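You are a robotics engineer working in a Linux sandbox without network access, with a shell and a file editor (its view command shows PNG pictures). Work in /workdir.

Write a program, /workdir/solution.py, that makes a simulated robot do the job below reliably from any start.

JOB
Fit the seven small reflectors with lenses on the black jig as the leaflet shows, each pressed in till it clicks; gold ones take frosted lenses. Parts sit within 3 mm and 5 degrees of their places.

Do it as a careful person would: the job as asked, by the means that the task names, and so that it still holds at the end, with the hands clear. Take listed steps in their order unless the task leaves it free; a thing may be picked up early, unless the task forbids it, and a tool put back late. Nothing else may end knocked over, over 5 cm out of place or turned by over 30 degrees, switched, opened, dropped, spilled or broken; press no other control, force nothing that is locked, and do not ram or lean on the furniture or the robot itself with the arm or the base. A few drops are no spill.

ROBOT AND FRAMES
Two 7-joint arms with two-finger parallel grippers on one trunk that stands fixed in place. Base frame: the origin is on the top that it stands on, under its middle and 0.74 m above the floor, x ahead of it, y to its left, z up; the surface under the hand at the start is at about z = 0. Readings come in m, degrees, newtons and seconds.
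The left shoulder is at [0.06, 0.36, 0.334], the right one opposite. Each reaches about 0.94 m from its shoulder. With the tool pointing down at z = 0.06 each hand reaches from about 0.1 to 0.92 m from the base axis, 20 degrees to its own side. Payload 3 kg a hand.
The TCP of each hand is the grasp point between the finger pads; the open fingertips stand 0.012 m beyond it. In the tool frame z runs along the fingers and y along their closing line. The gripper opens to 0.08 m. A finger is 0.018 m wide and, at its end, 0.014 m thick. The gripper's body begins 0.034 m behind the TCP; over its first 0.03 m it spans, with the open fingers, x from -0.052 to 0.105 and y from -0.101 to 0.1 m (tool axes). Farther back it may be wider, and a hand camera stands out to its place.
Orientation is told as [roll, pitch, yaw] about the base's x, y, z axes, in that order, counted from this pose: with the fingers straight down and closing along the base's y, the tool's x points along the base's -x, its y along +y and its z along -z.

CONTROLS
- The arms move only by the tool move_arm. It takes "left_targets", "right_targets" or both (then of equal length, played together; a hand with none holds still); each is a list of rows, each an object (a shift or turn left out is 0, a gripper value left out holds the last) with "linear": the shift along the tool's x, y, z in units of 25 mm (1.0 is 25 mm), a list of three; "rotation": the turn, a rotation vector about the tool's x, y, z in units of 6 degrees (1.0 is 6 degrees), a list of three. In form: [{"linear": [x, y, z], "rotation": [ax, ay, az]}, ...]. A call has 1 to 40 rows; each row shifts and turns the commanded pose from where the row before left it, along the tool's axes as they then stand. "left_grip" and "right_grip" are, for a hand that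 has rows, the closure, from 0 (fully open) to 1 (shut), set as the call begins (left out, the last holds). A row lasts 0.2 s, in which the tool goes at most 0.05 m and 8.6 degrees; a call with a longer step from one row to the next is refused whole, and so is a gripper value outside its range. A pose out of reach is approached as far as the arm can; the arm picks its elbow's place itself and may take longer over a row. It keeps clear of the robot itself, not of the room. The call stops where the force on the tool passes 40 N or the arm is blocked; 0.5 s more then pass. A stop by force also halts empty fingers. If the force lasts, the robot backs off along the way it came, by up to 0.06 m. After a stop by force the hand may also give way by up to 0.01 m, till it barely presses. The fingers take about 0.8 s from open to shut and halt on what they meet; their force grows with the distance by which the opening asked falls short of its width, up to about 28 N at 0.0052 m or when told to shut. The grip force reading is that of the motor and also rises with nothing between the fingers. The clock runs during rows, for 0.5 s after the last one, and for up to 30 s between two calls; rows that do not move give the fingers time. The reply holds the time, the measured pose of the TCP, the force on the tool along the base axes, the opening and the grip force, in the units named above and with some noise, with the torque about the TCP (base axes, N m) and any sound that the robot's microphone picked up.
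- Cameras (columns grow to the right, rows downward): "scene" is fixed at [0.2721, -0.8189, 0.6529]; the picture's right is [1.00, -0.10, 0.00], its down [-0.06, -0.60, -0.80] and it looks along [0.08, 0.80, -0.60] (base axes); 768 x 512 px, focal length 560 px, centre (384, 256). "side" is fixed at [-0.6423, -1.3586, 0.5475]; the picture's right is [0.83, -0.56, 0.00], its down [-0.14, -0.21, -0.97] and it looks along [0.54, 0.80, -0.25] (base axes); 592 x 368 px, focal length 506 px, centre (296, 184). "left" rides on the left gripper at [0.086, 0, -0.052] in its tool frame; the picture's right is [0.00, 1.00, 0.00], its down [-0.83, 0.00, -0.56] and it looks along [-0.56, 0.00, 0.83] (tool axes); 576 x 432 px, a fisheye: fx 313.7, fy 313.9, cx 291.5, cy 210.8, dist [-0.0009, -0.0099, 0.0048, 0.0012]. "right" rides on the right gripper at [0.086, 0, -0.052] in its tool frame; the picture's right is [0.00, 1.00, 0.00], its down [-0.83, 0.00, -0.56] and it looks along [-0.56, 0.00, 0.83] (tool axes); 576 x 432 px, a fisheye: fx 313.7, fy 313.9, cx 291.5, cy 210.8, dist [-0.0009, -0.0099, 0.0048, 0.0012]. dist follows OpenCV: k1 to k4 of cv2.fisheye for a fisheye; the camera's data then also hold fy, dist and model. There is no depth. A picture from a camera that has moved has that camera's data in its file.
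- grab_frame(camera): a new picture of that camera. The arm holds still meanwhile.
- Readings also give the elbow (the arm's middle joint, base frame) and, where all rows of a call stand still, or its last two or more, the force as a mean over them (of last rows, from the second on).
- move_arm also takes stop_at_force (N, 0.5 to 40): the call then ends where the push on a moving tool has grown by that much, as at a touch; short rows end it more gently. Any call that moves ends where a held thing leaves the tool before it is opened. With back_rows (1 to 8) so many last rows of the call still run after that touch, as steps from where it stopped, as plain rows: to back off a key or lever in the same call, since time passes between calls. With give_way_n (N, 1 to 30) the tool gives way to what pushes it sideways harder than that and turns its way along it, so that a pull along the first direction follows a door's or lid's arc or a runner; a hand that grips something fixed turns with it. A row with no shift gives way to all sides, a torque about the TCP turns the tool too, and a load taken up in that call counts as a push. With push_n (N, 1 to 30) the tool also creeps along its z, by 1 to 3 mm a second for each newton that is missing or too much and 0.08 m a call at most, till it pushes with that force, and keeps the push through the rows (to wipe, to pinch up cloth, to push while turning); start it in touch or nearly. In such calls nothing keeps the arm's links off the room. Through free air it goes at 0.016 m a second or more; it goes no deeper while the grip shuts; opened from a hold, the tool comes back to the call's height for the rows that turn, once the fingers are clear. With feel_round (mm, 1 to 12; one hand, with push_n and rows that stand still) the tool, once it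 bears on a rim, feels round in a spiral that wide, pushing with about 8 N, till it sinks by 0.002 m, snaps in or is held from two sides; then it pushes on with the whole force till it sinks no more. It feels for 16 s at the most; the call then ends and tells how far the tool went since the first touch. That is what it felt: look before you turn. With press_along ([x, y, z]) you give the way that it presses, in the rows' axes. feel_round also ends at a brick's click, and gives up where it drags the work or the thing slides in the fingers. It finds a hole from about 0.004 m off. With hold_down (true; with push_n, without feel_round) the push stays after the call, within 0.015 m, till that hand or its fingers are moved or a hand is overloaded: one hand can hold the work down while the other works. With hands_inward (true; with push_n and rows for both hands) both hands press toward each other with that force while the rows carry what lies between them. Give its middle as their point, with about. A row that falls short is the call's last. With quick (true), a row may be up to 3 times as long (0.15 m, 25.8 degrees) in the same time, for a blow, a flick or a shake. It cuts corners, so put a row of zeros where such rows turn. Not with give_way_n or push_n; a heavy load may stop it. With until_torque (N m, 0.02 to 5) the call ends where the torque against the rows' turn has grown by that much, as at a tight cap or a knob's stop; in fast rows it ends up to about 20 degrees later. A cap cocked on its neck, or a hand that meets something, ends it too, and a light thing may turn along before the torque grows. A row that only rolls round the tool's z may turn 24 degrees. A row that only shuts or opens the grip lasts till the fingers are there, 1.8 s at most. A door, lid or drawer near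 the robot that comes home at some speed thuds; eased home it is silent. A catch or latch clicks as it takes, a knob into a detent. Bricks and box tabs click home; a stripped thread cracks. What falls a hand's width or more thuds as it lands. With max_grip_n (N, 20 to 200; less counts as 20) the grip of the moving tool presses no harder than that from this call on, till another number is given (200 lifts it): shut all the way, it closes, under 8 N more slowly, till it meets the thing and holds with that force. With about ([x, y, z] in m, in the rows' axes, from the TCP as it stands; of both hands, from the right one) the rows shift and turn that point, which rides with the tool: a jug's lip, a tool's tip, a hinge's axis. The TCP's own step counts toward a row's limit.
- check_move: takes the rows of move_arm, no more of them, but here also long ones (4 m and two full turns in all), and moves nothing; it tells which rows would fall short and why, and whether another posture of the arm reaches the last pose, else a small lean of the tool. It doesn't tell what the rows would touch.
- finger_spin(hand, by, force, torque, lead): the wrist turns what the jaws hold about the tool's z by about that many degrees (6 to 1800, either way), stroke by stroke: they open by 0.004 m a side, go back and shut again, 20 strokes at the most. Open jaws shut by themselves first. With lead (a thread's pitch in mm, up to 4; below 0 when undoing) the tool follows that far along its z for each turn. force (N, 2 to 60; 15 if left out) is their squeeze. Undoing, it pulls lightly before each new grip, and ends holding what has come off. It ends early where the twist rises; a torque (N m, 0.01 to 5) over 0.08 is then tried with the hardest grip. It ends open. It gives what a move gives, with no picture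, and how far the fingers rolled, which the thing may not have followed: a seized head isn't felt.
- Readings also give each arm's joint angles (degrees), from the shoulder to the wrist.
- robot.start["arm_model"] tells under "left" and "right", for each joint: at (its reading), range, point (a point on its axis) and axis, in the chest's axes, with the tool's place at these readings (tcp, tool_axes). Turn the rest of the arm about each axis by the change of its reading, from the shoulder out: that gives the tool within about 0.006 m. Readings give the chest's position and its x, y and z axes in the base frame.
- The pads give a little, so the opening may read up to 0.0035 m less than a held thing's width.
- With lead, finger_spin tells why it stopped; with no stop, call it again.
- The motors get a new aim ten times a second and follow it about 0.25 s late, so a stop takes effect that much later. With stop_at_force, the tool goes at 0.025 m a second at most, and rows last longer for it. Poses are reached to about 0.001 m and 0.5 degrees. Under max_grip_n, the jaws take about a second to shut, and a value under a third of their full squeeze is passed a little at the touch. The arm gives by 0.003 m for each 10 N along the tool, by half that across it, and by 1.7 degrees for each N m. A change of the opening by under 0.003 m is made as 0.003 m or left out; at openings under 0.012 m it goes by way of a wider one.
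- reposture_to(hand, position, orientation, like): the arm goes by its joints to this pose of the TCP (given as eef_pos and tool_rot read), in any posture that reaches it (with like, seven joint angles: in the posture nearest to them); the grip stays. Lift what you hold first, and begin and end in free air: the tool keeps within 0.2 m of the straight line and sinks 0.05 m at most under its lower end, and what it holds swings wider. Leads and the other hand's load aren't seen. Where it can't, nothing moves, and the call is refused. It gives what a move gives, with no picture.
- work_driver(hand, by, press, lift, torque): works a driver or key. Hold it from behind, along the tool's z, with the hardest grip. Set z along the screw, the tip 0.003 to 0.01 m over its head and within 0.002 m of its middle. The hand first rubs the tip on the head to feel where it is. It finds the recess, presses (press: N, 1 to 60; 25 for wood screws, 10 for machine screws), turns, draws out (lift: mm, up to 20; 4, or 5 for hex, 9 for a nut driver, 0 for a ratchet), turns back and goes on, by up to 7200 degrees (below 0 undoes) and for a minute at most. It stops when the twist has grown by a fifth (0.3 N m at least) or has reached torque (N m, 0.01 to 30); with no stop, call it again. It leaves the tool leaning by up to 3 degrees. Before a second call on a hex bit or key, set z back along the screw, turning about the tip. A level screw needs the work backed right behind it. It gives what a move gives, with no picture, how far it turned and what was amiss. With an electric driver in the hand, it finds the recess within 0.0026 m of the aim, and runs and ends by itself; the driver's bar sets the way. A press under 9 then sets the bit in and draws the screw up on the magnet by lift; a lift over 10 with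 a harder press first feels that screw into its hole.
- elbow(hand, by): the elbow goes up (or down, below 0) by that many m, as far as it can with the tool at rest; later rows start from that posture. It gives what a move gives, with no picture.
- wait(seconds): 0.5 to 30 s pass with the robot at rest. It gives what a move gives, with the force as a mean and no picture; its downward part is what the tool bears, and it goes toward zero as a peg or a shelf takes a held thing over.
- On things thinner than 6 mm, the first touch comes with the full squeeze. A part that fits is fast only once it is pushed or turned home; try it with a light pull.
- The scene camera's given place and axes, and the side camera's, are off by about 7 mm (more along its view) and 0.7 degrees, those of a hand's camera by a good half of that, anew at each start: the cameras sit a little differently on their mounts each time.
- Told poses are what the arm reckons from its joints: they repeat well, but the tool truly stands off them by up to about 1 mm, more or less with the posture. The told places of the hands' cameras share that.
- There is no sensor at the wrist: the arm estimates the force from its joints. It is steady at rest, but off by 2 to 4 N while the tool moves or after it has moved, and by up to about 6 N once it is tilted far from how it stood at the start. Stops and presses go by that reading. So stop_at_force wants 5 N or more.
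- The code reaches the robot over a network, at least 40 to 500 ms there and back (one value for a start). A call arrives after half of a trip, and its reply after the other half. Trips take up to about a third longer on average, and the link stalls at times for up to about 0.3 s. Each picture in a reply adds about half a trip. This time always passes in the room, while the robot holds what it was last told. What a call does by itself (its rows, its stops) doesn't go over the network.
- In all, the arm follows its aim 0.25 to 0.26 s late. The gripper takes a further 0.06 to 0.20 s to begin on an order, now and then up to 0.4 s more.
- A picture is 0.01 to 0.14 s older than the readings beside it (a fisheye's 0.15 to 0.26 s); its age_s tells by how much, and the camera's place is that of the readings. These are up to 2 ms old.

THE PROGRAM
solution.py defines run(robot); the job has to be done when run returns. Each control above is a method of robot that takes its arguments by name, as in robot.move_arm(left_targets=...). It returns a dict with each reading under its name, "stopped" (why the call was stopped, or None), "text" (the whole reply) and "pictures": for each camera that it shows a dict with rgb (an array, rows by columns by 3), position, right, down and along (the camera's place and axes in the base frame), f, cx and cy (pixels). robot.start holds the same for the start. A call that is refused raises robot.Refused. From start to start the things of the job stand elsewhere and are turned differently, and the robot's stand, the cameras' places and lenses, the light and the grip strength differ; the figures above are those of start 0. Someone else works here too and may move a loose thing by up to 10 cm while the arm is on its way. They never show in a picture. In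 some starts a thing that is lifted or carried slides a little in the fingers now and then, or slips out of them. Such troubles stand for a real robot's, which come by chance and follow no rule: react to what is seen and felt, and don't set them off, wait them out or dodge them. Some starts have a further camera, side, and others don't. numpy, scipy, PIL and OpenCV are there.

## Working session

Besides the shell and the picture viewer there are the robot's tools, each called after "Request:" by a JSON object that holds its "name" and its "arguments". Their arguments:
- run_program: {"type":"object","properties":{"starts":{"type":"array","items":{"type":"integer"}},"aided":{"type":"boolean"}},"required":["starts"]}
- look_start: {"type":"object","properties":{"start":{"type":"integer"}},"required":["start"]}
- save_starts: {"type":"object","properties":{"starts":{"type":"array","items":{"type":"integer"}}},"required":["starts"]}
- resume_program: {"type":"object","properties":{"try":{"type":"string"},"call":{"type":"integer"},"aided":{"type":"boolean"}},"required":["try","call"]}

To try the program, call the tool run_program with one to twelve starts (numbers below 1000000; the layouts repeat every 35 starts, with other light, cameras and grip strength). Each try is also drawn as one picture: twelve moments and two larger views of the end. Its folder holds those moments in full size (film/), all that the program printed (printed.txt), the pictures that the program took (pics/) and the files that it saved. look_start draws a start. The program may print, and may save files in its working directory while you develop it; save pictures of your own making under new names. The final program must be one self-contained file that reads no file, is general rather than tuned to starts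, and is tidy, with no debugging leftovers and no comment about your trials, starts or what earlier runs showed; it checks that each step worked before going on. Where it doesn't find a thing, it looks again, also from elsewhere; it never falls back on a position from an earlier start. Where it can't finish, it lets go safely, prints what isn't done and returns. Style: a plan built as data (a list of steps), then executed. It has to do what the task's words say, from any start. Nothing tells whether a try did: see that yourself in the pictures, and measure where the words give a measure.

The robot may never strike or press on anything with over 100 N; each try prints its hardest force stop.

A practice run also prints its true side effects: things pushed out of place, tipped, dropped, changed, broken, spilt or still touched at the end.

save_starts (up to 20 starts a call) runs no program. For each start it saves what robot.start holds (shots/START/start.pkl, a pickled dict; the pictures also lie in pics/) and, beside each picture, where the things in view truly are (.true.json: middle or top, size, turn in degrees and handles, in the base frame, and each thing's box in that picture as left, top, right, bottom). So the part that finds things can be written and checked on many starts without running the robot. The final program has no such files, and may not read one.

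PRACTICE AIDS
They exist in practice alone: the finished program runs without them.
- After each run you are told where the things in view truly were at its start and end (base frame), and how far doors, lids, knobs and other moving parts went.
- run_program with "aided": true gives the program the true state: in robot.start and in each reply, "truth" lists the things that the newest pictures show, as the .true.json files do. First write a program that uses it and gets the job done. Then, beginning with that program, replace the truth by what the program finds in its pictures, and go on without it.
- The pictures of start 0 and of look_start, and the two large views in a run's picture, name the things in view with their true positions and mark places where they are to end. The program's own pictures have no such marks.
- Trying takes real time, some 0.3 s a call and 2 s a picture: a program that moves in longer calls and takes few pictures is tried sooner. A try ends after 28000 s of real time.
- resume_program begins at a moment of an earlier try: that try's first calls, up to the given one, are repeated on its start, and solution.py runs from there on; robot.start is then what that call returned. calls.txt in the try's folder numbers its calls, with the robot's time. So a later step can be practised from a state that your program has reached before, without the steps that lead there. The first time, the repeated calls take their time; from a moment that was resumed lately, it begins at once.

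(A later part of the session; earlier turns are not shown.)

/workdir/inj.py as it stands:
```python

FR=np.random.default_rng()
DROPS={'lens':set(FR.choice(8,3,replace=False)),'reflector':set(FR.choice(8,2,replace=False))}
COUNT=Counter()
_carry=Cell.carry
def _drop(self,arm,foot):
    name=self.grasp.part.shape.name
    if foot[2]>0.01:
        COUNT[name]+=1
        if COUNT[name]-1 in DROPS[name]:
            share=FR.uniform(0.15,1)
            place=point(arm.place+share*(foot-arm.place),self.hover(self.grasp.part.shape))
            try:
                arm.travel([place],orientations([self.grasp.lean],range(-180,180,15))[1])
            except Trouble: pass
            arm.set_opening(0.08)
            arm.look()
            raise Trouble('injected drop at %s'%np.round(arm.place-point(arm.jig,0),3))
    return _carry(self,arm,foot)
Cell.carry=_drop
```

View /workdir/v/a.png

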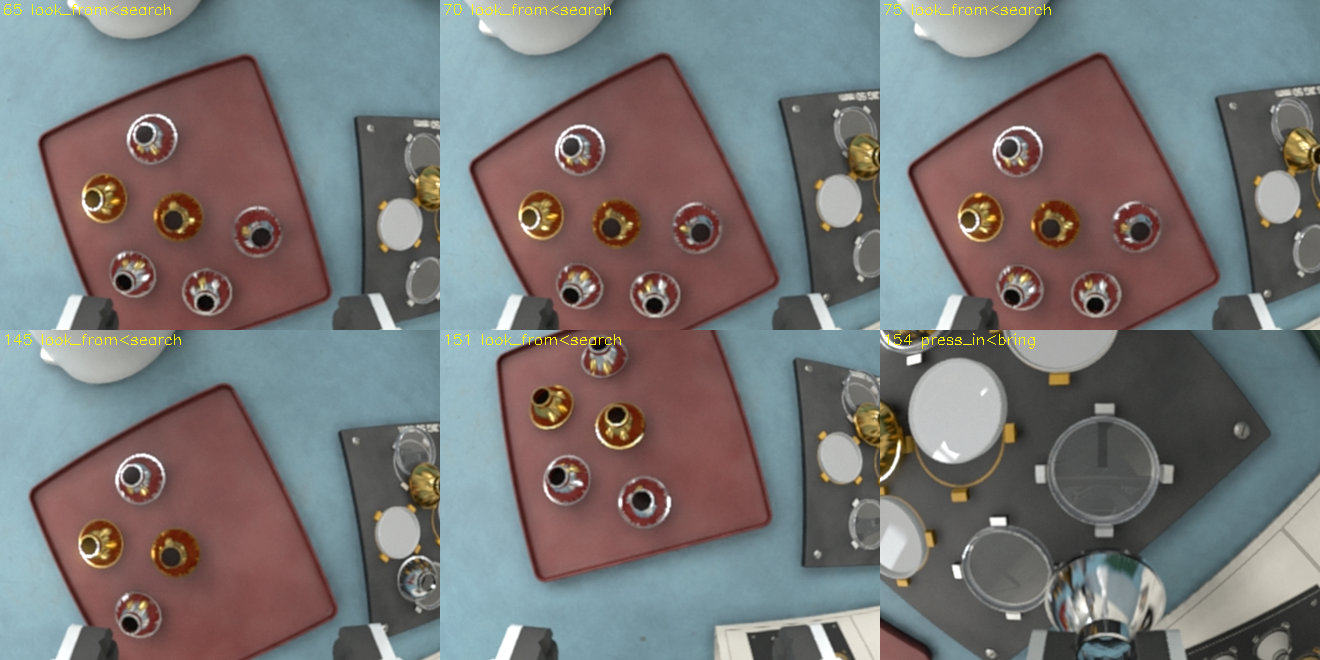

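```bash
cd /workdir && wc -l base.py parts.py job.py dbg.py inj.py && cat job.py
```

```text
  462 base.py
  203 parts.py
  400 job.py
   38 dbg.py
   20 inj.py
 1123 total


# ---------------------------------------------------------------- the job

LEANS = (0, 10, 20, 30, 35, 40, 45)
HAND_BODY = np.array([[x, y, z] for y in np.linspace(-0.1, 0.1, 21)
                      for x, z in [(-0.052, -0.048)] + [(x, -0.034) for x in (-0.052, -0.04, -0.03, -0.015, 0)]])
# Where a hand stands to look for parts: ahead of the robot, to its own side of the jig, height (m).
STATIONS = ((0.41, 0.3, 0.24), (0.35, 0.27, 0.22), (0.47, 0.27, 0.22), (0.42, 0.12, 0.2), (0.42, 0.0, 0.18),
            (0.42, 0.4, 0.22), (0.48, 0.05, 0.16), (0.36, 0.1, 0.16), (0.42, -0.12, 0.2))
# Where a hand stands to look at the jig: offset from its middle (m), lean and yaw.
RING_VIEWS = (((0.03, 0, 0.13), 20, 0), ((0, 0, 0.12), 0, -75), ((0, 0, 0.12), 0, 75), ((0.02, 0, 0.06), 0, 0))
JIG_AREA = (0.34, 0.06), (0.1, 0.2)  # The middle and half the size of the top between the arms and the leaflet.
ATTEMPTS = 6


class Grasp(NamedTuple):
    """A held part as it lay, the lean of the tool, and the part's foot in the tool's axes."""
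    part: Part
    lean: float
    foot: np.ndarray


def orientations(leans, yaws):
    """Rows of (lean, yaw) and their tool axes: the tool leans about the closing line of the fingers."""
    angles = np.array([(lean, yaw) for lean in leans for yaw in yaws], float)
    return angles, np.array([tool_axes(0, *pair) for pair in angles])


def grip_rise(shape, lean):
    """The height of the TCP over the foot of a part that it holds."""
    lean = np.radians(lean)
    return np.multiply.outer(shape.tip_height + FINGERTIP * np.cos(lean) + 0.009 * np.sin(lean), [0, 0, 1])


def crowding(shape, places, axes, parts):
    """A cost for how near the hand comes to the ground and to these parts; infinite where it would touch."""
    fingers = [[x, side * (shape.opening / 2 + y), FINGERTIP]
               for x in (-0.009, 0, 0.009) for y in (0, 0.007, 0.014) for side in (-1, 1)]
    points = places[:, None] + np.r_[HAND_BODY, fingers] @ axes.transpose(0, 2, 1)
    least = points[:, :len(HAND_BODY), 2].min(1) - JIG_TOP
    for part in parts:
        offsets = points - part.foot
        aside = np.linalg.norm(offsets[..., :2], axis=-1) - np.interp(offsets[..., 2], *part.shape.profile)
        least = np.minimum(least, np.maximum(aside, offsets[..., 2] - part.shape.height).min(1))
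    return np.where(least > 0.002, 4 * np.maximum(0, 1 - least / 0.008), np.inf)


class Cell:
    """The robot, what it knows of the parts, and the steps of the job."""

    def __init__(self, robot):
        self.robot, self.reading = robot, robot.start
        jig = match_jig(View(robot.start["pictures"]["scene"]), *JIG_AREA)
        self.arms = {hand: Arm(self, hand, jig) for hand in SIDE}
        self.working = None
        self.parts = []
        self.vacated = {LENS.name: [], REFLECTOR.name: []}
        self.grasp = None
        self.poor_yaws = []

    # Getting ready

    def stand_back(self, hand):
        """The arm goes up out of the other one's way."""
        arm = self.arms[hand]
        arm.move(point(arm.place, 0.36))
        arm.move(np.array([0.58, 0.34 * arm.side, 0.38]), tool_axes(0, 0, 0))
        if not (arm.swing(UPRIGHT) and arm.swing(PARKED)):
            raise Trouble(f"the {hand} arm did not get out of the way")

    def use(self, hand):
        """The arm asked for, once the other one is out of its way."""
        if self.working not in (None, self.arms[hand]):
            self.withdraw()
        self.working = self.arms[hand]
        return self.working

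    def withdraw(self):
        arm = self.working
        arm.travel([point(arm.jig, 0.15) + [0.05, 0, 0]], orientations([10, 20], [-30, 0, 30])[1], slack=0.01)
        arm.travel([np.array([0.42, 0.32 * arm.side, 0.52])], orientations([0, 15], range(-60, 61, 30))[1], slack=0.02)
        self.working = None

    def look_from(self, arm, place, lean, yaw=0):
        arm.travel([place], orientations([lean], [yaw - 10, yaw, yaw + 10])[1], slack=0.01)
        return arm.look()

    def calibrate(self, hand):
        """Measure the hand camera's mount and the jig from several views of the empty rings."""
        arm = self.use(hand)
        for aside, area in ((0.25, (arm.jig[:2], (0.08, 0.13))), (0.12, JIG_AREA), (0, JIG_AREA)):
            wide = self.look_from(arm, np.array([0.42, arm.jig[1] + aside * arm.side, 0.3]), 25)
            jig = match_jig(wide, *area)
            jig[2] = JIG_TOP
            views = [self.look_from(arm, point(jig, 0) + offset, lean, yaw) for offset, lean, yaw in RING_VIEWS]
            arm.move(point(arm.place, 0.12))
            mount, jig, _ = fit_mount(views, jig, np.zeros(6))
            mount, jig, sound = fit_mount(views + [wide], jig, mount)
            log('CAL',hand,mount,jig,sound)
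            if sound:
                arm.mount, arm.jig = mount, jig
                return
        raise Trouble(f"the {hand} camera does not make out the jig")

    # Finding parts

    def seat(self, arm, shape, number):
        return point(seat_places(arm.jig)[number], JIG_TOP + shape.seat_height)

    def seated(self, shape, number):
        return next((part for part in self.parts if part.shape is shape and part.seat == number), None)

    def wanted(self, kind, target):
        """The loose parts of this kind, and any of its shape that lie in the way at the target; the nearest first."""
        parts = [part for part in self.parts if part.shape is SHAPES[kind] and part.seat is None]
        parts = [part for part in parts if part.kind == kind or part.distance(target) < 0.055]
        return sorted(parts, key=lambda part: part.distance(target))

    def remember(self, found):
        for part in found:
            same = [other for other in self.parts if other.shape is part.shape and other.overlaps(part.foot)]
            if all(other.seat is None for other in same):
                self.parts = [other for other in self.parts if other not in same] + [part]

    def forget(self, shape):
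        self.parts = [part for part in self.parts if part.shape is not shape or part.seat is not None]

    def search(self, arm, kind):
        """Look over the tray and then farther afield till all parts of this shape are accounted for."""
        shape = SHAPES[kind]
        self.forget(shape)
        for x, aside, z in STATIONS:
            y = arm.jig[1] + aside * arm.side
            with suppress(Trouble):
                sight = self.look_from(arm, np.array([x, y, z]), 30, RANDOM.uniform(-15, 15))
                self.remember(sight.spot(shape, np.array([x - 0.06, y]), 0.22))
            kinds = [part.kind for part in self.parts if part.shape is shape]
            if all(kinds.count(name) >= len(seats) for name, seats in PLACES.items() if SHAPES[name] is shape):
                break

    def go_to_part(self, arm, kind, target):
        """Go above the next part to take and see it from there; returns it and the index of the grasp pose."""
        for _ in range(ATTEMPTS):
            if not self.wanted(kind, target):
                self.search(arm, kind)
            if not self.wanted(kind, target):
                break
            part = self.wanted(kind, target)[0]
            self.parts.remove(part)
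            index = self.approach(arm, part, target)
            self.remember(arm.look().spot(part.shape, part.foot, 0.12))
            for seen in self.wanted(kind, target):
                if seen.distance(part.foot) < 0.01 and np.isfinite(self.grasp_poses(seen)[3][index]):
                    return seen, index
            log('AGAIN',kind,part.foot)
            self.poor_yaws.append(arm.read("tool_rot")[2])
        raise Trouble(f"no {kind} {SHAPES[kind].name} is to be found")

    # Choosing poses

    def hover(self, shape):
        """The height of the TCP on its way: as low as clears what stands on the jig and the tray."""
        return max([shape.hover] + [part.shape.hover for part in self.parts])

    def way_down(self, shape, places, axes):
        """The places passed in setting a part down: short of it, above it, there."""
        above = point(places.T, self.hover(shape))
        return [above + shape.stand_off * np.cross(axes[:, :, 1], [0, 0, 1]), above, places]

    def resting_poses(self, arm, shape, foot, leans):
        """The ways of setting a part down with its foot there: (lean, yaw) rows, tool axes, TCP places, their cost."""
        angles, axes = orientations(leans, np.degrees(arm.jig[3]) + np.array(shape.seat_yaws))
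        places = foot + grip_rise(shape, angles[:, 0])
        others = [part for part in self.parts if part.distance(foot) > 0.03]
        return angles, axes, places, crowding(shape, places, axes, others)

    def grasp_poses(self, part):
        """The ways of taking a part: (lean, yaw) rows, tool axes, TCP places, their cost."""
        angles, axes = orientations(LEANS, range(-180, 180, 15))
        places = part.foot + grip_rise(part.shape, angles[:, 0])
        others = [other for other in self.parts if other.distance(part.foot) > 0.01]
        costs = crowding(part.shape, places, axes, others) + part.clutter(angles[:, 1])
        costs += sum(8 * np.cos(np.radians(angles[:, 1] - yaw)) ** 8 for yaw in self.poor_yaws)
        return angles, axes, places, costs

    def approach(self, arm, part, target):
        """Go above a part, leaning so that both it and its target can be reached; returns the grasp pose's index."""
        angles, axes, places, costs = self.resting_poses(arm, part.shape, target, LEANS)
        options = arm.postures(self.way_down(part.shape, places, axes), axes, costs)
        target_costs = {angles[index, 0]: strain for _, index, strain in options[::-1]}
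        angles, axes, places, costs = self.grasp_poses(part)
        costs += [lean / 25 + target_costs.get(lean, np.inf) for lean in angles[:, 0]]
        above = places + axes[:, :, 2] * (self.hover(part.shape) - places[:, 2:]) / axes[:, 2:, 2]
        return arm.travel([above, places], axes, costs)

    # Handling parts

    def take(self, arm, part, index):
        shape, above = part.shape, arm.aim[0]
        (lean, yaw), axes, place, _ = (rows[index] for rows in self.grasp_poses(part))
        self.poor_yaws.append(yaw)
        if arm.read("opening") > shape.opening + 0.003:
            arm.set_opening(shape.opening)
        arm.move(place - axes[:, 2] * 0.02, step=0.01)
        arm.lower(place, 0.003, 8)
        if arm.place[2] > place[2] + 0.003:
            raise Trouble(f"the fingers met something beside the {shape.name}")
        arm.set_opening(0, max_grip_n=shape.squeeze)
        if abs(arm.read("opening") - shape.width) > 0.003:
            raise Trouble(f"the fingers missed the {shape.name}")
        self.poor_yaws.pop()
        self.parts.remove(part)
        if part.lies_low:
            self.vacated[shape.name].append(part.foot)
        self.grasp = Grasp(part, lean, (part.foot - arm.place) @ axes * [1, 0, 1])
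        arm.move(arm.aim[0] + [0, 0, 0.008], step=0.01)
        arm.move(above, step=0.015)
        self.check_hold(arm)

    def check_hold(self, arm):
        if not arm.holding:
            raise Trouble(f"the {self.grasp.part.shape.name} slipped out")

    def carry(self, arm, foot):
        """Bring the held part up to a place, a little short of it where it would hide the place from the camera."""
        shape = self.grasp.part.shape
        _, axes, places, costs = self.resting_poses(arm, shape, foot, [self.grasp.lean])
        arm.travel(self.way_down(shape, places, axes), axes, costs)
        self.check_hold(arm)

    def hold_over(self, arm, foot):
        """Hold the part just above where its foot is to rest."""
        place = foot - arm.aim[1] @ self.grasp.foot
        for stage in (point(place, arm.aim[0][2]), place + [0, 0, 0.014]):
            arm.move(stage, step=0.01)
            self.check_hold(arm)

    def set_down(self, arm, foot):
        """Lower the held part till it bears; returns how far above that place it does."""
        place = foot - arm.aim[1] @ self.grasp.foot
        arm.lower(place - [0, 0, 0.006], 0.002, 7)
        return arm.place[2] - place[2]

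    def let_go(self, arm, shape):
        self.grasp = None
        if arm.read("opening") < shape.opening - 0.003:
            arm.set_opening(shape.opening)
        arm.move(point(arm.place, max(arm.place[2], self.hover(shape))), step=0.015)
        if arm.read("opening") < 0.079:
            arm.set_opening(0.08)

    def put_back(self, arm):
        """Set the held part down on a free place of its tray, where it comes to lie flat again."""
        shape = self.grasp.part.shape
        arm.glide(point(arm.place, self.hover(shape)), step=0.01)
        if places := self.vacated[shape.name][::-1]:
            foot = max(places, key=lambda foot: min([0.07] + [part.distance(foot) for part in self.parts]))
            with suppress(Trouble):
                self.carry(arm, foot)
                self.hold_over(arm, foot)
        if arm.holding:
            self.set_down(arm, point(arm.place + arm.axes @ self.grasp.foot, TRAY_FLOOR))

    def lay_lens(self, arm, seat):
        """Put the held lens between the tabs of its seat, going by where it is seen in the fingers."""
        self.carry(arm, seat)
        self.hold_over(arm, seat)
        held = arm.look().fit(LENS, arm.place + arm.axes @ self.grasp.foot, ground=JIG_TOP)
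        log('INHAND',held.foot-(arm.place + arm.axes @ self.grasp.foot),held.tilt,held.score)
        if not held.real:
            raise Trouble("the lens cannot be made out in the fingers")
        self.grasp = self.grasp._replace(foot=(held.foot - arm.place) @ arm.axes)
        self.hold_over(arm, seat)
        early = self.set_down(arm, seat)
        log('LENSEARLY',round(early*1000,1))
        if early > 0.004:
            raise Trouble("the lens met something on its seat")

    def press_in(self, arm, seat, lens):
        """Put the held reflector into the lens on its seat, and push harder step by step till it clicks."""
        if not self.grasp.part.lies_low:
            raise Trouble("the reflector may hang askew in the fingers")
        self.carry(arm, seat)
        seen = arm.look().measure(LENS, lens.foot)
        if not (seen and seen.sits(lens.kind, lens.foot)):
            self.parts.remove(lens)
            raise Trouble("the lens is no longer in its seat")
        foot = point(seen.foot, seat[2])
        self.hold_over(arm, foot)
        arm.clicked = False
        early = self.set_down(arm, foot)
        log('EARLY',round(early*1000,1))
        if early > 0.0022 and not arm.clicked:
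            raise Trouble("the reflector met the rim of its lens")
        touching = arm.aim[0]
        for _ in range(12):
            if arm.clicked or arm.read("contact_force")[2] > 33 or arm.push(0.0015)["stopped"]:
                break
        arm.glide(point(touching, arm.place[2] + 0.001))
        if not arm.clicked:
            raise Trouble("the reflector did not click")

    def bring(self, arm, kind, number):
        """Take a part of this kind and put it in its seat, unless it is a lens that already lies there."""
        shape = SHAPES[kind]
        seat = self.seat(arm, shape, number)
        part, index = self.go_to_part(arm, kind, seat)
        if shape is LENS and part.sits(kind, seat):
            self.parts.remove(part)
        else:
            self.take(arm, part, index)
            if part.kind != kind:
                raise Trouble(f"a {part.kind} {shape.name} lay in the way")
            if shape is LENS:
                self.lay_lens(arm, seat)
            else:
                self.press_in(arm, seat, self.seated(LENS, number))
        part.foot, part.seat = seat, number
        self.parts.append(part)
        self.let_go(arm, shape)

    def confirm(self, arm, part, sight):
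        """See that a part sits in its seat, from elsewhere too if this picture does not show it."""
        seat = self.seat(arm, part.shape, part.seat)
        others = (self.look_from(arm, point(seat, 0.12), 10, yaw) for yaw in (-60, 60))
        for sight in chain([sight], others):
            seen = sight.measure(part.shape, seat)
            log('CONFIRM',part.kind,seen and (seen.foot-seat,round(seen.tilt),round(seen.score,2),seen.sits(part.kind,seat)))
            if seen and seen.sits(part.kind, seat):
                return
        if part.shape is LENS:
            self.parts.remove(part)
        raise Trouble(f"the {part.kind} {part.shape.name} is not seen in its seat")

    # The steps

    def fit(self, kind, number):
        """Bring a part of this kind to its seat, and see that it sits there."""
        shape = SHAPES[kind]
        if shape is REFLECTOR and not self.seated(LENS, number):
            raise Trouble("there is no lens on its seat")
        arm = self.use(shape.hand)
        if not self.seated(shape, number):
            self.bring(arm, kind, number)
        self.confirm(arm, self.seated(shape, number), arm.look())
        self.poor_yaws = []

    def inspect(self):
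        """See that what has been fitted is all still there."""
        arm = self.use(REFLECTOR.hand)
        sight = self.look_from(arm, point(arm.jig, 0.2) + [0.05, 0, 0], 20)
        for part in filter(None, (self.seated(REFLECTOR, number) for number in range(len(SEATS)))):
            self.confirm(arm, part, sight)

    def recover(self):
        """Put back what is still held, let go and rise; loose parts may have moved, so they are looked for anew."""
        if arm := self.working:
            shape = LENS if arm.hand == LENS.hand else REFLECTOR
            with suppress(Trouble, self.robot.Refused):
                if self.grasp and arm.holding:
                    self.put_back(arm)
                self.let_go(arm, shape)
            self.forget(shape)


# ---------------------------------------------------------------- the plan

PLACES = {"frosted": (2, 1, 0), "clear": (4, 6, 3, 5), "gold": (0, 1, 2), "silver": (5, 3, 6, 4)}
LENS_FOR = {"gold": "frosted", "silver": "clear"}
PREPARING = [("stand_back", "left"), ("stand_back", "right"), ("calibrate", "right"), ("calibrate", "left")]
FITTING = [("fit", kind, number) for kind, seats in PLACES.items() for number in seats]
PLAN = PREPARING + FITTING + [("inspect",), ("withdraw",)]


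def groundwork(cell, step):
    """The steps that have to be done again before this one can be."""
    if step in FITTING and step[1] in LENS_FOR and not cell.seated(LENS, step[2]):
        return [("fit", LENS_FOR[step[1]], step[2])]
    return []


def run(robot):
    cell, steps, failures = Cell(robot), list(PLAN), Counter()
    while steps:
        step = action, *arguments = steps.pop(0)
        try:
            getattr(cell, action)(*arguments)
        except (Trouble, robot.Refused) as trouble:
            report(cell, step, trouble)
            cell.recover()
            failures[step] += 1
            again = groundwork(cell, step) + [step]
            if all(failures[each] < ATTEMPTS for each in again):
                steps[:0] = again
            elif step in PREPARING:
                print(f"Not done: nothing is fitted, as {trouble}.")
                return
            else:
                print(f"Not done: {' '.join(map(str, step))}, as {trouble}.")
```

```bash
cd /workdir && cat base.py
```

```text
from collections import Counter
from contextlib import suppress
from itertools import chain
from typing import NamedTuple

import cv2
import numpy as np
from scipy.ndimage import gaussian_filter1d, map_coordinates
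from scipy.optimize import least_squares
from scipy.signal import fftconvolve
from scipy.sparse import csr_matrix
from scipy.sparse.csgraph import dijkstra
from scipy.spatial import distance_matrix
from scipy.spatial.transform import Rotation

# The jig: seat centres in its own frame, half its size, printed ring radius, height of its top (m).
SEATS = np.array([[0, .08], [0, 0], [0, -.08], [.07, .04], [.07, -.04], [-.07, .04], [-.07, -.04]])
PLATE = (0.116, 0.121)
RING_RADIUS = 0.027
JIG_TOP = 0.012
TRAY_FLOOR = 0.004
FINGERTIP = 0.012
DOWN = np.diag([-1.0, 1.0, -1.0])
SIDE = {"left": 1, "right": -1}
UPRIGHT = [80, 14, -80, 115, 13, 68, 0]
PARKED = [150, 35, -150, 120, 15, 95, 0]


class Trouble(Exception):
    """A step did not work out."""


def tool_axes(roll, pitch, yaw):
    return Rotation.from_euler("xyz", [roll, pitch, yaw], degrees=True).as_matrix() @ DOWN


def turned(points, angle):
    c, s = np.cos(angle), np.sin(angle)
    return np.asarray(points) @ np.array([[c, s], [-s, c]])


def point(xy, z):
    return np.stack(np.broadcast_arrays(xy[0], xy[1], z), -1).astype(float)


# ---------------------------------------------------------------- cameras

class View:
    """A picture with its camera; mount corrects the told place (shift, turn) in the camera's axes."""

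    def __init__(self, picture, mount=np.zeros(6)):
        self.picture = picture
        self.rgb = np.asarray(picture["rgb"], np.float32)
        told = Rotation.from_matrix(np.array([picture[k] for k in ("right", "down", "along")]).T)
        self.told = np.array(picture["position"], float), told.as_matrix()
        self.focal = np.array([picture["f"], picture.get("fy", picture["f"])])
        self.centre = np.array([picture["cx"], picture["cy"]])
        self.dist = picture["dist"] if picture.get("model") == "fisheye" else None
        self.correct(mount)

    def correct(self, mount):
        self.origin = self.told[0] + self.told[1] @ mount[:3]
        self.axes = self.told[1] @ Rotation.from_rotvec(mount[3:]).as_matrix()
        return self

    def stretch(self, angle):
        return 1 + sum(k * angle ** (2 * i + 2) for i, k in enumerate(self.dist))

    def project(self, points):
        q = (points - self.origin) @ self.axes
        if self.dist is None:
            scale = 1 / np.maximum(q[..., 2], 1e-3)
        else:
            off_axis = np.hypot(q[..., 0], q[..., 1]) + 1e-12
            angle = np.minimum(np.arctan2(off_axis, q[..., 2]), 1.4)
            scale = angle * self.stretch(angle) / off_axis
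        return q[..., :2] * scale[..., None] * self.focal + self.centre

    def rays(self, pixels):
        q = (pixels - self.centre) / self.focal
        seen = np.hypot(q[..., 0], q[..., 1]) + 1e-12
        angle = np.arctan(seen) if self.dist is None else seen
        for _ in range(0 if self.dist is None else 5):
            angle = seen / self.stretch(angle)
        rays = np.concatenate([q * (np.sin(angle) / seen)[..., None], np.cos(angle)[..., None]], -1)
        return rays @ self.axes.T

    def on_plane(self, pixels, z):
        rays = self.rays(pixels)
        return self.origin[:2] + rays[..., :2] * ((z - self.origin[2]) / rays[..., 2:])

    def shows(self, pixels):
        return ((pixels > 2) & (pixels < np.array(self.rgb.shape[1::-1]) - 3)).all(-1)

    def sample(self, image, pixels):
        return map_coordinates(image, [pixels[..., 1], pixels[..., 0]], order=1, mode="nearest")

    def from_above(self, centre, half, z, step):
        """The picture redrawn on the plane at height z: grid of places, colours, and where it is seen."""
        half = np.broadcast_to(half, 2)
        axes = [c + step * np.arange(-round(h / step), round(h / step) + 1) for c, h in zip(centre, half)]
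        grid = np.stack(np.meshgrid(*axes, indexing="ij"), -1)
        pixels = self.project(np.dstack([grid, np.full(grid.shape[:2], z)])).astype(np.float32)
        colours = cv2.remap(self.rgb, pixels, None, cv2.INTER_LINEAR, borderMode=cv2.BORDER_REPLICATE)
        return grid, colours, self.shows(pixels)


def ring_kernel(radius, width=1.0):
    n = int(radius + 3 * width) + 1
    kernel = np.exp(-0.5 * ((np.hypot(*np.mgrid[-n:n + 1, -n:n + 1]) - radius) / width) ** 2)
    return (kernel / kernel.sum()).astype(np.float32)


def blur(image, sigma):
    return cv2.GaussianBlur(image, (0, 0), sigma)


# ---------------------------------------------------------------- the jig

def seat_places(jig):
    return jig[:2] + turned(SEATS, jig[3])


def match_jig(view, centre, half, heights=(0.002, 0.012, 0.022), turns=(-0.05, 0, 0.05)):
    """The pose [x, y, z, turn] near the centre that best matches the seven rings, the middle row gold."""
    best = (-np.inf, None)
    for z in heights:
        grid, colours, seen = view.from_above(centre, np.add(half, 0.11), z, 0.001)
        red, blue = np.log(colours[..., 0] + 15), np.log(colours[..., 2] + 15)
        maps = []
        for shade in (red - blue, blue):
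            ridge = np.clip(blur(shade, 0.8) - blur(shade, 3), -0.15, 0.15) * seen
            rings = cv2.filter2D(ridge, -1, ring_kernel(RING_RADIUS * 1000))
            maps.append(blur(cv2.dilate(rings, np.ones((3, 3))), 1))
        rows, cols = np.array(seen.shape) - 220
        for turn in turns:
            offsets = 110 + np.round(turned(SEATS, turn) * 1000).astype(int)
            score = sum(maps[k >= 3][i:i + rows, j:j + cols] for k, (i, j) in enumerate(offsets))
            i, j = np.unravel_index(score.argmax(), score.shape)
            if score[i, j] > best[0]:
                best = (score[i, j], np.array([*grid[i + 110, j + 110], z, turn]))
    return best[1]


def ring_points(view, jig, reach):
    """Rows of (seat, column, row): pixels on the printed rings, searched within reach of where they are expected."""
    angles = jig[3] + np.radians([a for a in range(0, 360, 4) if abs(a % 90 - 45) > 19])
    radii = RING_RADIUS + np.arange(-reach - 0.002, reach + 0.002, 0.0001)
    spokes = np.stack([np.outer(np.cos(angles), radii), np.outer(np.sin(angles), radii)], -1)
    found = []
    for seat, place in enumerate(seat_places(jig)):
        pixels = view.project(np.dstack([place + spokes, np.full(spokes.shape[:2], jig[2])]))
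        profile = gaussian_filter1d(view.sample(view.rgb[..., 0], pixels), 5, axis=1)
        for spoke, line in zip(pixels, profile):
            i = 20 + line[20:-20].argmax()
            if view.shows(spoke).all() and 20 < i < len(line) - 21 and line[i] > 1.2 * max(line[i - 20], line[i + 20]):
                found.append((seat, *spoke[i]))
    return np.array(found).reshape(-1, 3)


def ring_errors(view, jig, points):
    """How far each of these pixels lies off its ring, in mm."""
    offsets = view.on_plane(points[:, 1:], jig[2]) - seat_places(jig)[points[:, 0].astype(int)]
    return 1000 * (np.linalg.norm(offsets, axis=1) - RING_RADIUS)


def trace_rings(view, jig, mount):
    """The ring pixels of a picture whose camera's mount is only roughly known."""
    guess = match_jig(view.correct(mount), jig[:2], 0.025, JIG_TOP + np.arange(-0.021, 0.022, 0.003), [jig[3]])
    for reach in (0.004, 0.002, 0.0015):
        points = ring_points(view.correct(mount), guess, reach)
        mount = least_squares(lambda m: np.r_[ring_errors(view.correct(m), guess, points), 10 * m], mount,
                              loss="soft_l1", f_scale=0.2, x_scale=0.001).x
    return points[abs(ring_errors(view.correct(mount), guess, points)) < 0.4]


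def fit_mount(views, jig, mount):
    """Better values for the camera's mount and the jig's pose, and whether all seven rings bear them out."""
    def errors(x):
        rings = [ring_errors(view.correct(x[:6]), np.insert(x[6:], 2, JIG_TOP), points) for view, points in zip(views, traces)]
        return np.concatenate(rings + [x[:6] / 0.01])
    traces = [trace_rings(view, jig, mount) for view in views]
    fit = least_squares(errors, np.r_[mount, np.delete(jig, 2)], x_scale=0.001)
    traced = np.bincount(np.concatenate(traces)[:, 0].astype(int), minlength=len(SEATS))
    return fit.x[:6], np.insert(fit.x[6:], 2, JIG_TOP), traced.min() > 30 and np.mean(fit.fun ** 2) < 0.5 ** 2


# ---------------------------------------------------------------- the arms

class Kinematics:
    """Joint angles (degrees, one posture a row) to and from poses, and a rough body of spheres."""

    def __init__(self, model, chest):
        self.at, self.range = np.array(model["at"]), np.array(model["range"])
        self.range[5, 0] = 0  # Bent any farther, the hand comes too near its own forearm.
        self.axis = np.array(model["axis"]) / np.linalg.norm(model["axis"], axis=1)[:, None]
        self.point, self.tcp = np.array(model["point"]) + chest, np.array(model["tcp"]) + chest
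        self.tool = Rotation.from_matrix(np.array(model["tool_axes"]).T).as_matrix()

    def forward(self, joints):
        turn, shift, points, axes = np.tile(np.eye(3), (len(joints), 1, 1)), 0.0, [], []
        for k in range(7):
            points.append(turn @ self.point[k] + shift)
            axes.append(turn @ self.axis[k])
            step = Rotation.from_rotvec(np.outer(joints[:, k] - self.at[k], self.axis[k]), degrees=True)
            turn = turn @ step.as_matrix()
            shift = points[-1] - turn @ self.point[k]
        return turn @ self.tcp + shift, turn @ self.tool, np.stack(points, 1), np.stack(axes, 1)

    def solve(self, place, axes, seeds):
        """The postures next to the seeds that reach the pose, and which of them do. The last joint runs free."""
        joints = np.array(seeds, float)
        for _ in range(30):
            tcp, tool, points, hinges = self.forward(joints)
            error = np.c_[place - tcp, 0.3 * Rotation.from_matrix(axes @ tool.transpose(0, 2, 1)).as_rotvec()]
            rates = np.concatenate([np.cross(hinges, tcp[:, None] - points), 0.3 * hinges], 2)
            push = np.linalg.solve(rates.transpose(0, 2, 1) @ rates + 1e-4 * np.eye(6), error[..., None])
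            step = np.degrees(rates @ push)[..., 0]
            joints += step / np.maximum(1, abs(step).max(1) / 25)[:, None]
            joints[:, :6] = np.clip(joints[:, :6], *self.range[:6].T)
        return joints, np.linalg.norm(error, axis=1) < 3e-4

    def spheres(self, joints):
        """Centres and radii of the arm's body: six that stay at the shoulder, four up to the elbow, then the rest."""
        tcp, tool, points, hinges = self.forward(joints)
        shoulder, elbow, wrist = points[:, 0], points[:, 3], points[:, 4]
        forearm = hinges[:, 4] * np.sign(np.sum(hinges[:, 4] * (wrist - elbow), 1))[:, None]
        body = [(shoulder - [0, 0, drop], radius) for drop, radius in ((.3, .078), (.23, .068), (.16, .06), (.08, .06))]
        body += [(shoulder + d * hinges[:, 1], .06) for d in (-.06, .06)]
        body += [(shoulder + share * (points[:, 2] - shoulder), .06) for share in (.4, .75)]
        body += [(elbow + d * hinges[:, 3], .06) for d in (-.06, .06)]
        body += [(wrist - back * forearm + aside * hinges[:, 5], radius) for back, aside, radius in (
            (.3, 0, .06), (.22, 0, .06), (.17, -.055, .045), (.11, -.075, .04), (.05, -.075, .04), (0, -.065, .05),
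            (0, .01, .05))]
        body += [(tcp + tool @ np.array(local), radius) for *local, radius in (
            (0, 0, -.25, .047), (0, 0, -.19, .047), (0, 0, -.13, .047), (0, 0, -.07, .045), (0, .07, -.065, .035),
            (0, -.07, -.065, .035), (.086, 0, -.055, .025), (0, .04, -.01, .02), (0, -.04, -.01, .02))]
        return np.stack([centre for centre, _ in body], 1), np.array([radius for _, radius in body])


def gap(centres, radii, other_centres, other_radii):
    """The least gap between two sets of spheres, for each posture."""
    distance = np.linalg.norm(centres[:, :, None] - other_centres[..., None, :, :], axis=-1)
    return (distance - radii[:, None] - other_radii).min((1, 2))


POLE = np.array([[0.04, 0, 0.07], [0, 0, 0.04]] + [[0.015 - 0.19 * z, 0, z] for z in np.arange(0.1, 0.85, 0.05)])
POLE_RADII = np.array([0.04, 0.05] + [0.025] * (len(POLE) - 2))
RANDOM = np.random.default_rng(0)
SEEDS = RANDOM.uniform([-20, 5, -100, 90, -60, 0, -90], [140, 70, 60, 170, 160, 80, 30], (1500, 7))


class Arm:
    def __init__(self, cell, hand, jig):
        self.cell, self.robot, self.hand, self.side = cell, cell.robot, hand, SIDE[hand]
        start = cell.robot.start
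        self.kinematics = Kinematics(start["arm_model"][hand], np.array(start["chest position"]))
        self.mount, self.jig = np.zeros(6), jig
        self.elbow_limit = max(0.38, jig[1] + 0.4) if hand == "left" else 0.6
        self.clicked = False
        self.aim = self.place, self.axes

    def read(self, name):
        return np.array(self.cell.reading[f"{self.hand}_{name}"], float)

    @property
    def place(self):
        return self.read("eef_pos")

    @property
    def axes(self):
        return tool_axes(*self.read("tool_rot"))

    @property
    def joints(self):
        return self.read("joint angles")

    @property
    def holding(self):
        return self.read("grip_force") > 5 and self.read("opening") > 0.008

    def look(self):
        """A picture from the hand's camera, once the arm has settled."""
        self.note(self.robot.wait(seconds=0.5), self.aim)
        return Sight(self.robot.grab_frame(camera=self.hand)["pictures"][self.hand], self.mount, self.jig)

    def note(self, reply, aim):
        self.cell.reading = reply
        self.aim = (self.place, self.axes) if reply["stopped"] else aim
        self.clicked |= "snap" in str(reply.get("heard"))
        return reply

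    def glide(self, place, axes=None, step=0.03, rest=0, **options):
        """A straight move of the tool, which may be stopped on the way."""
        (start, now), axes = self.aim, self.aim[1] if axes is None else axes
        turn = Rotation.from_matrix(now.T @ axes).as_rotvec(degrees=True)
        count = int(min(max(np.linalg.norm(place - start) / step, np.linalg.norm(turn) / 8), 35)) + 1
        rows = []
        for _ in range(count):
            rows.append({"linear": (now.T @ (place - start) / count / 0.025).tolist(),
                         "rotation": (turn / count / 6).tolist()})
            now = now @ Rotation.from_rotvec(turn / count, degrees=True).as_matrix()
        reply = self.robot.move_arm(**{f"{self.hand}_targets": rows + [{}] * rest}, **options)
        return self.note(reply, (np.array(place), axes))

    def move(self, place, axes=None, step=0.03):
        """A straight move through free air."""
        if stopped := self.glide(place, axes, step)["stopped"]:
            raise Trouble(stopped)

    def push(self, depth):
        return self.glide(self.aim[0] - [0, 0, depth], rest=1)

    def lower(self, place, step, force):
        """Go down to a place till the push has grown by that force, making up for the arm's sideways lag."""
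        return self.glide(place + point(self.aim[0] - self.place, 0), step=step, stop_at_force=force)

    def set_opening(self, opening, **options):
        order = {f"{self.hand}_targets": [{}], f"{self.hand}_grip": 1 - opening / 0.08}
        return self.note(self.robot.move_arm(**order, **options), self.aim)

    def clearance(self, joints):
        """The gap to the pole, the other arm and the arm's own foot and shoulder, less what the robot keeps free."""
        centres, radii = self.kinematics.spheres(joints)
        other = next(arm for arm in self.cell.arms.values() if arm is not self)
        theirs, their_radii = other.kinematics.spheres(other.joints[None])
        return np.minimum(gap(centres[:, 6:], radii[6:], np.r_[POLE, theirs[0]], np.r_[POLE_RADII, their_radii]),
                          gap(centres[:, 12:], radii[12:], centres[:, :6], radii[:6])) - 0.03

    def room_gap(self, joints):
        """The least gap to the strip behind the jig in which the leaflet leans, and to the wall beyond it."""
        centres, radii = self.kinematics.spheres(joints)
        x, y, z = np.moveaxis(centres - point(self.jig, 0), -1, 0)
        leaflet = np.max([0.81 * (0.155 - x) + 0.59 * z, abs(y) - 0.33, z - 0.27], 0)
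        return (np.minimum(leaflet, 0.37 - x) - radii).min(1)

    def margin(self, joints):
        low, high = self.kinematics.range.T
        return np.minimum(joints - low, high - joints)

    def elbow(self, joints):
        return self.side * self.kinematics.forward(joints)[2][:, 3, 1]

    def strain(self, joints):
        """How poor each posture is; infinite where it cannot be used. Elbows stay inboard, off the walls."""
        margin, clearance, elbow = self.margin(joints), self.clearance(joints), self.elbow(joints)
        cost = 4 * (np.maximum(0, 1 - margin / [30, 20, 30, 14, 30, 25, 30]) ** 2).sum(1)
        cost += 6 * np.maximum(0, 1 - clearance / 0.03) ** 2 + ((elbow - 0.24) / 0.18) ** 2
        cost += 6 * np.maximum(0, 1 - self.room_gap(joints) / 0.04) ** 2
        return np.where((margin.min(1) > 1) & (clearance > 0) & (elbow < self.elbow_limit), cost, np.inf)

    def postures(self, stages, axes, extra=0.0):
        """(posture, index, strain), best first, for the tool axes of each index; the stages are places passed in turn."""
        index = np.arange(len(SEEDS)) % len(axes)
        joints, first, strain = SEEDS, None, np.broadcast_to(extra, len(axes))[index]
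        for stage in stages:
            joints, reached = self.kinematics.solve(np.broadcast_to(stage, (len(axes), 3))[index], axes[index], joints)
            if first is None:
                low = self.kinematics.range[6].mean() - 180
                joints[:, 6] = (joints[:, 6] - low) % 360 + low
                reached &= joints[:, 1] > 5
                first = joints
            strain = strain + np.where(reached, self.strain(joints), np.inf) / len(stages)
            joints, first, index, strain = (part[np.isfinite(strain)] for part in (joints, first, index, strain))
            if not len(joints):
                return []
        return [(first[i], index[i], strain[i]) for i in np.argsort(strain)]

    def waypoints(self, ends, count, slack):
        """Postures scattered between the first of the ends and the others, the tool leaning about as it does there."""
        def angles(joints):
            return Rotation.from_matrix(self.kinematics.forward(joints)[1] @ DOWN).as_euler("xyz", degrees=True)

        def between(values, spread):
            return values[0] + share * (values[towards] - values[0]) + RANDOM.normal(0, spread, (count, len(spread)))
        towards, share = RANDOM.integers(1, len(ends), count), RANDOM.random((count, 1))
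        seeds = between(ends, [20] * 7)
        places = between(self.kinematics.forward(ends)[0], [0.04, 0.04, slack]) + [0, 0, 2 * slack]
        axes = Rotation.from_euler("xyz", np.c_[between(angles(ends)[:, :2], [6, 8]), angles(seeds)[:, 2]], degrees=True)
        joints, reached = self.kinematics.solve(places, axes.as_matrix() @ DOWN, seeds)
        return joints[reached & (joints[:, 1] > 5)]

    def route(self, goals, costs, slack, count):
        """(index of a goal posture, the postures on the way to it): the tool keeps its height, clear of everything."""
        ends = np.r_[[self.joints], goals]
        tcp, tools, _, _ = self.kinematics.forward(ends)
        floor, ceiling = tcp[:, 2].min() - slack, tcp[:, 2].max() + 6 * slack
        leans = tools[:, 2, :2].min(0), tools[:, 2, :2].max(0)
        least = min(0, self.clearance(ends)[0]), min(0.01, *self.room_gap(ends)) - 0.003
        limit = max(self.elbow_limit, self.elbow(ends)[0] + 0.005)

        def level(joints):
            tcp, tools, points, _ = self.kinematics.forward(joints)
            tilt = np.linalg.norm(tools[:, 2, :2] - np.clip(tools[:, 2, :2], *leans), axis=1)
            return ((tcp[:, 2] - 0.04 * tilt > floor) & (tcp[:, 2] < ceiling) & (tilt < 0.3)
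                    & (self.side * points[:, 3, 1] < limit))

        def free(joints):
            return level(joints) & (self.clearance(joints) >= least[0]) & (self.room_gap(joints) >= least[1])
        nodes = self.waypoints(ends, count, slack)
        nodes = np.r_[ends, nodes[free(nodes) & (self.margin(nodes).min(1) > 1)]]
        lengths = np.triu(distance_matrix(nodes, nodes))
        for share in (0.5, 0.25, 0.75):
            i, j = np.nonzero((lengths > 0) & (lengths < 200))
            kept = level(nodes[i] + share * (nodes[j] - nodes[i]))
            lengths = csr_matrix((lengths[i, j] * kept, (i, j)), lengths.shape).toarray()
        weights = (lengths > 0) * (0.3 + lengths / 150)
        for _ in range(200):
            totals, previous = dijkstra(weights, directed=False, indices=0, return_predecessors=True)
            path = [1 + np.argmin(totals[1:len(ends)] + costs)]
            if np.isinf(totals[path[0]]):
                break
            while path[0]:
                path.insert(0, previous[path[0]])
            blocked = [(i, j) for i, j in zip(path, path[1:]) if not free(np.linspace(nodes[i], nodes[j], 25)[1:]).all()]
            if not blocked:
                return path[-1] - 1, nodes[path[1:-1]]
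            for i, j in blocked:
                weights[i, j] = weights[j, i] = 0
        return None, None

    def swing(self, joints, place=None, axes=None):
        """Go by the joints to a posture; unless the jaws are wide open, in pieces that each tilt the tool only a little."""
        leg = np.linspace(self.joints, joints, 41)
        places, tools, _, _ = self.kinematics.forward(leg)
        if place is not None:
            places[-1], tools[-1] = place, axes
        stops = [0]
        for i in range(1, 40):
            if self.read("opening") < 0.079 and np.linalg.norm(tools[i + 1, 2] - tools[stops[-1], 2]) > 0.1:
                stops.append(i)
        for i in stops[1:] + [40]:
            angles = Rotation.from_matrix(tools[i] @ DOWN).as_euler("xyz", degrees=True)
            reply = self.robot.reposture_to(hand=self.hand, position=places[i].tolist(), orientation=angles.tolist(),
                                            like=leg[i].tolist())
            if self.note(reply, (places[i], tools[i]))["stopped"]:
                raise Trouble(reply["stopped"])
            if abs(self.joints - leg[i]).max() > 15 and (i < 40 or place is None):
                return False
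        return True

    def travel(self, stages, axes, extra=0.0, slack=0.005):
        """Go in a good posture to the first stage with one of the axes given; returns their index."""
        options = []
        for option in self.postures(stages, axes, extra):
            if len(options) < 30 and all(abs(option[0] - other[0]).max() > 20 for other in options):
                options.append(option)
        if not options:
            raise Trouble(f"the {self.hand} arm cannot reach {np.round(stages[0], 3)}")
        goals, indices, strains = map(np.array, zip(*options))
        for count in (200, 500, 500, 900, 900):
            best, way = self.route(goals, strains, slack, count)
            if best is None or (count == 200 and strains[best] > strains[0] + 3):
                continue
            try:
                index = indices[best]
                place = np.broadcast_to(stages[0], (len(axes), 3))[index]
                if all(map(self.swing, way)) and self.swing(goals[best], place, axes[index]):
                    return index
            except self.robot.Refused:
                strains[best] += 2
        raise Trouble(f"the {self.hand} arm finds no way to {np.round(stages[0], 3)}")
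```

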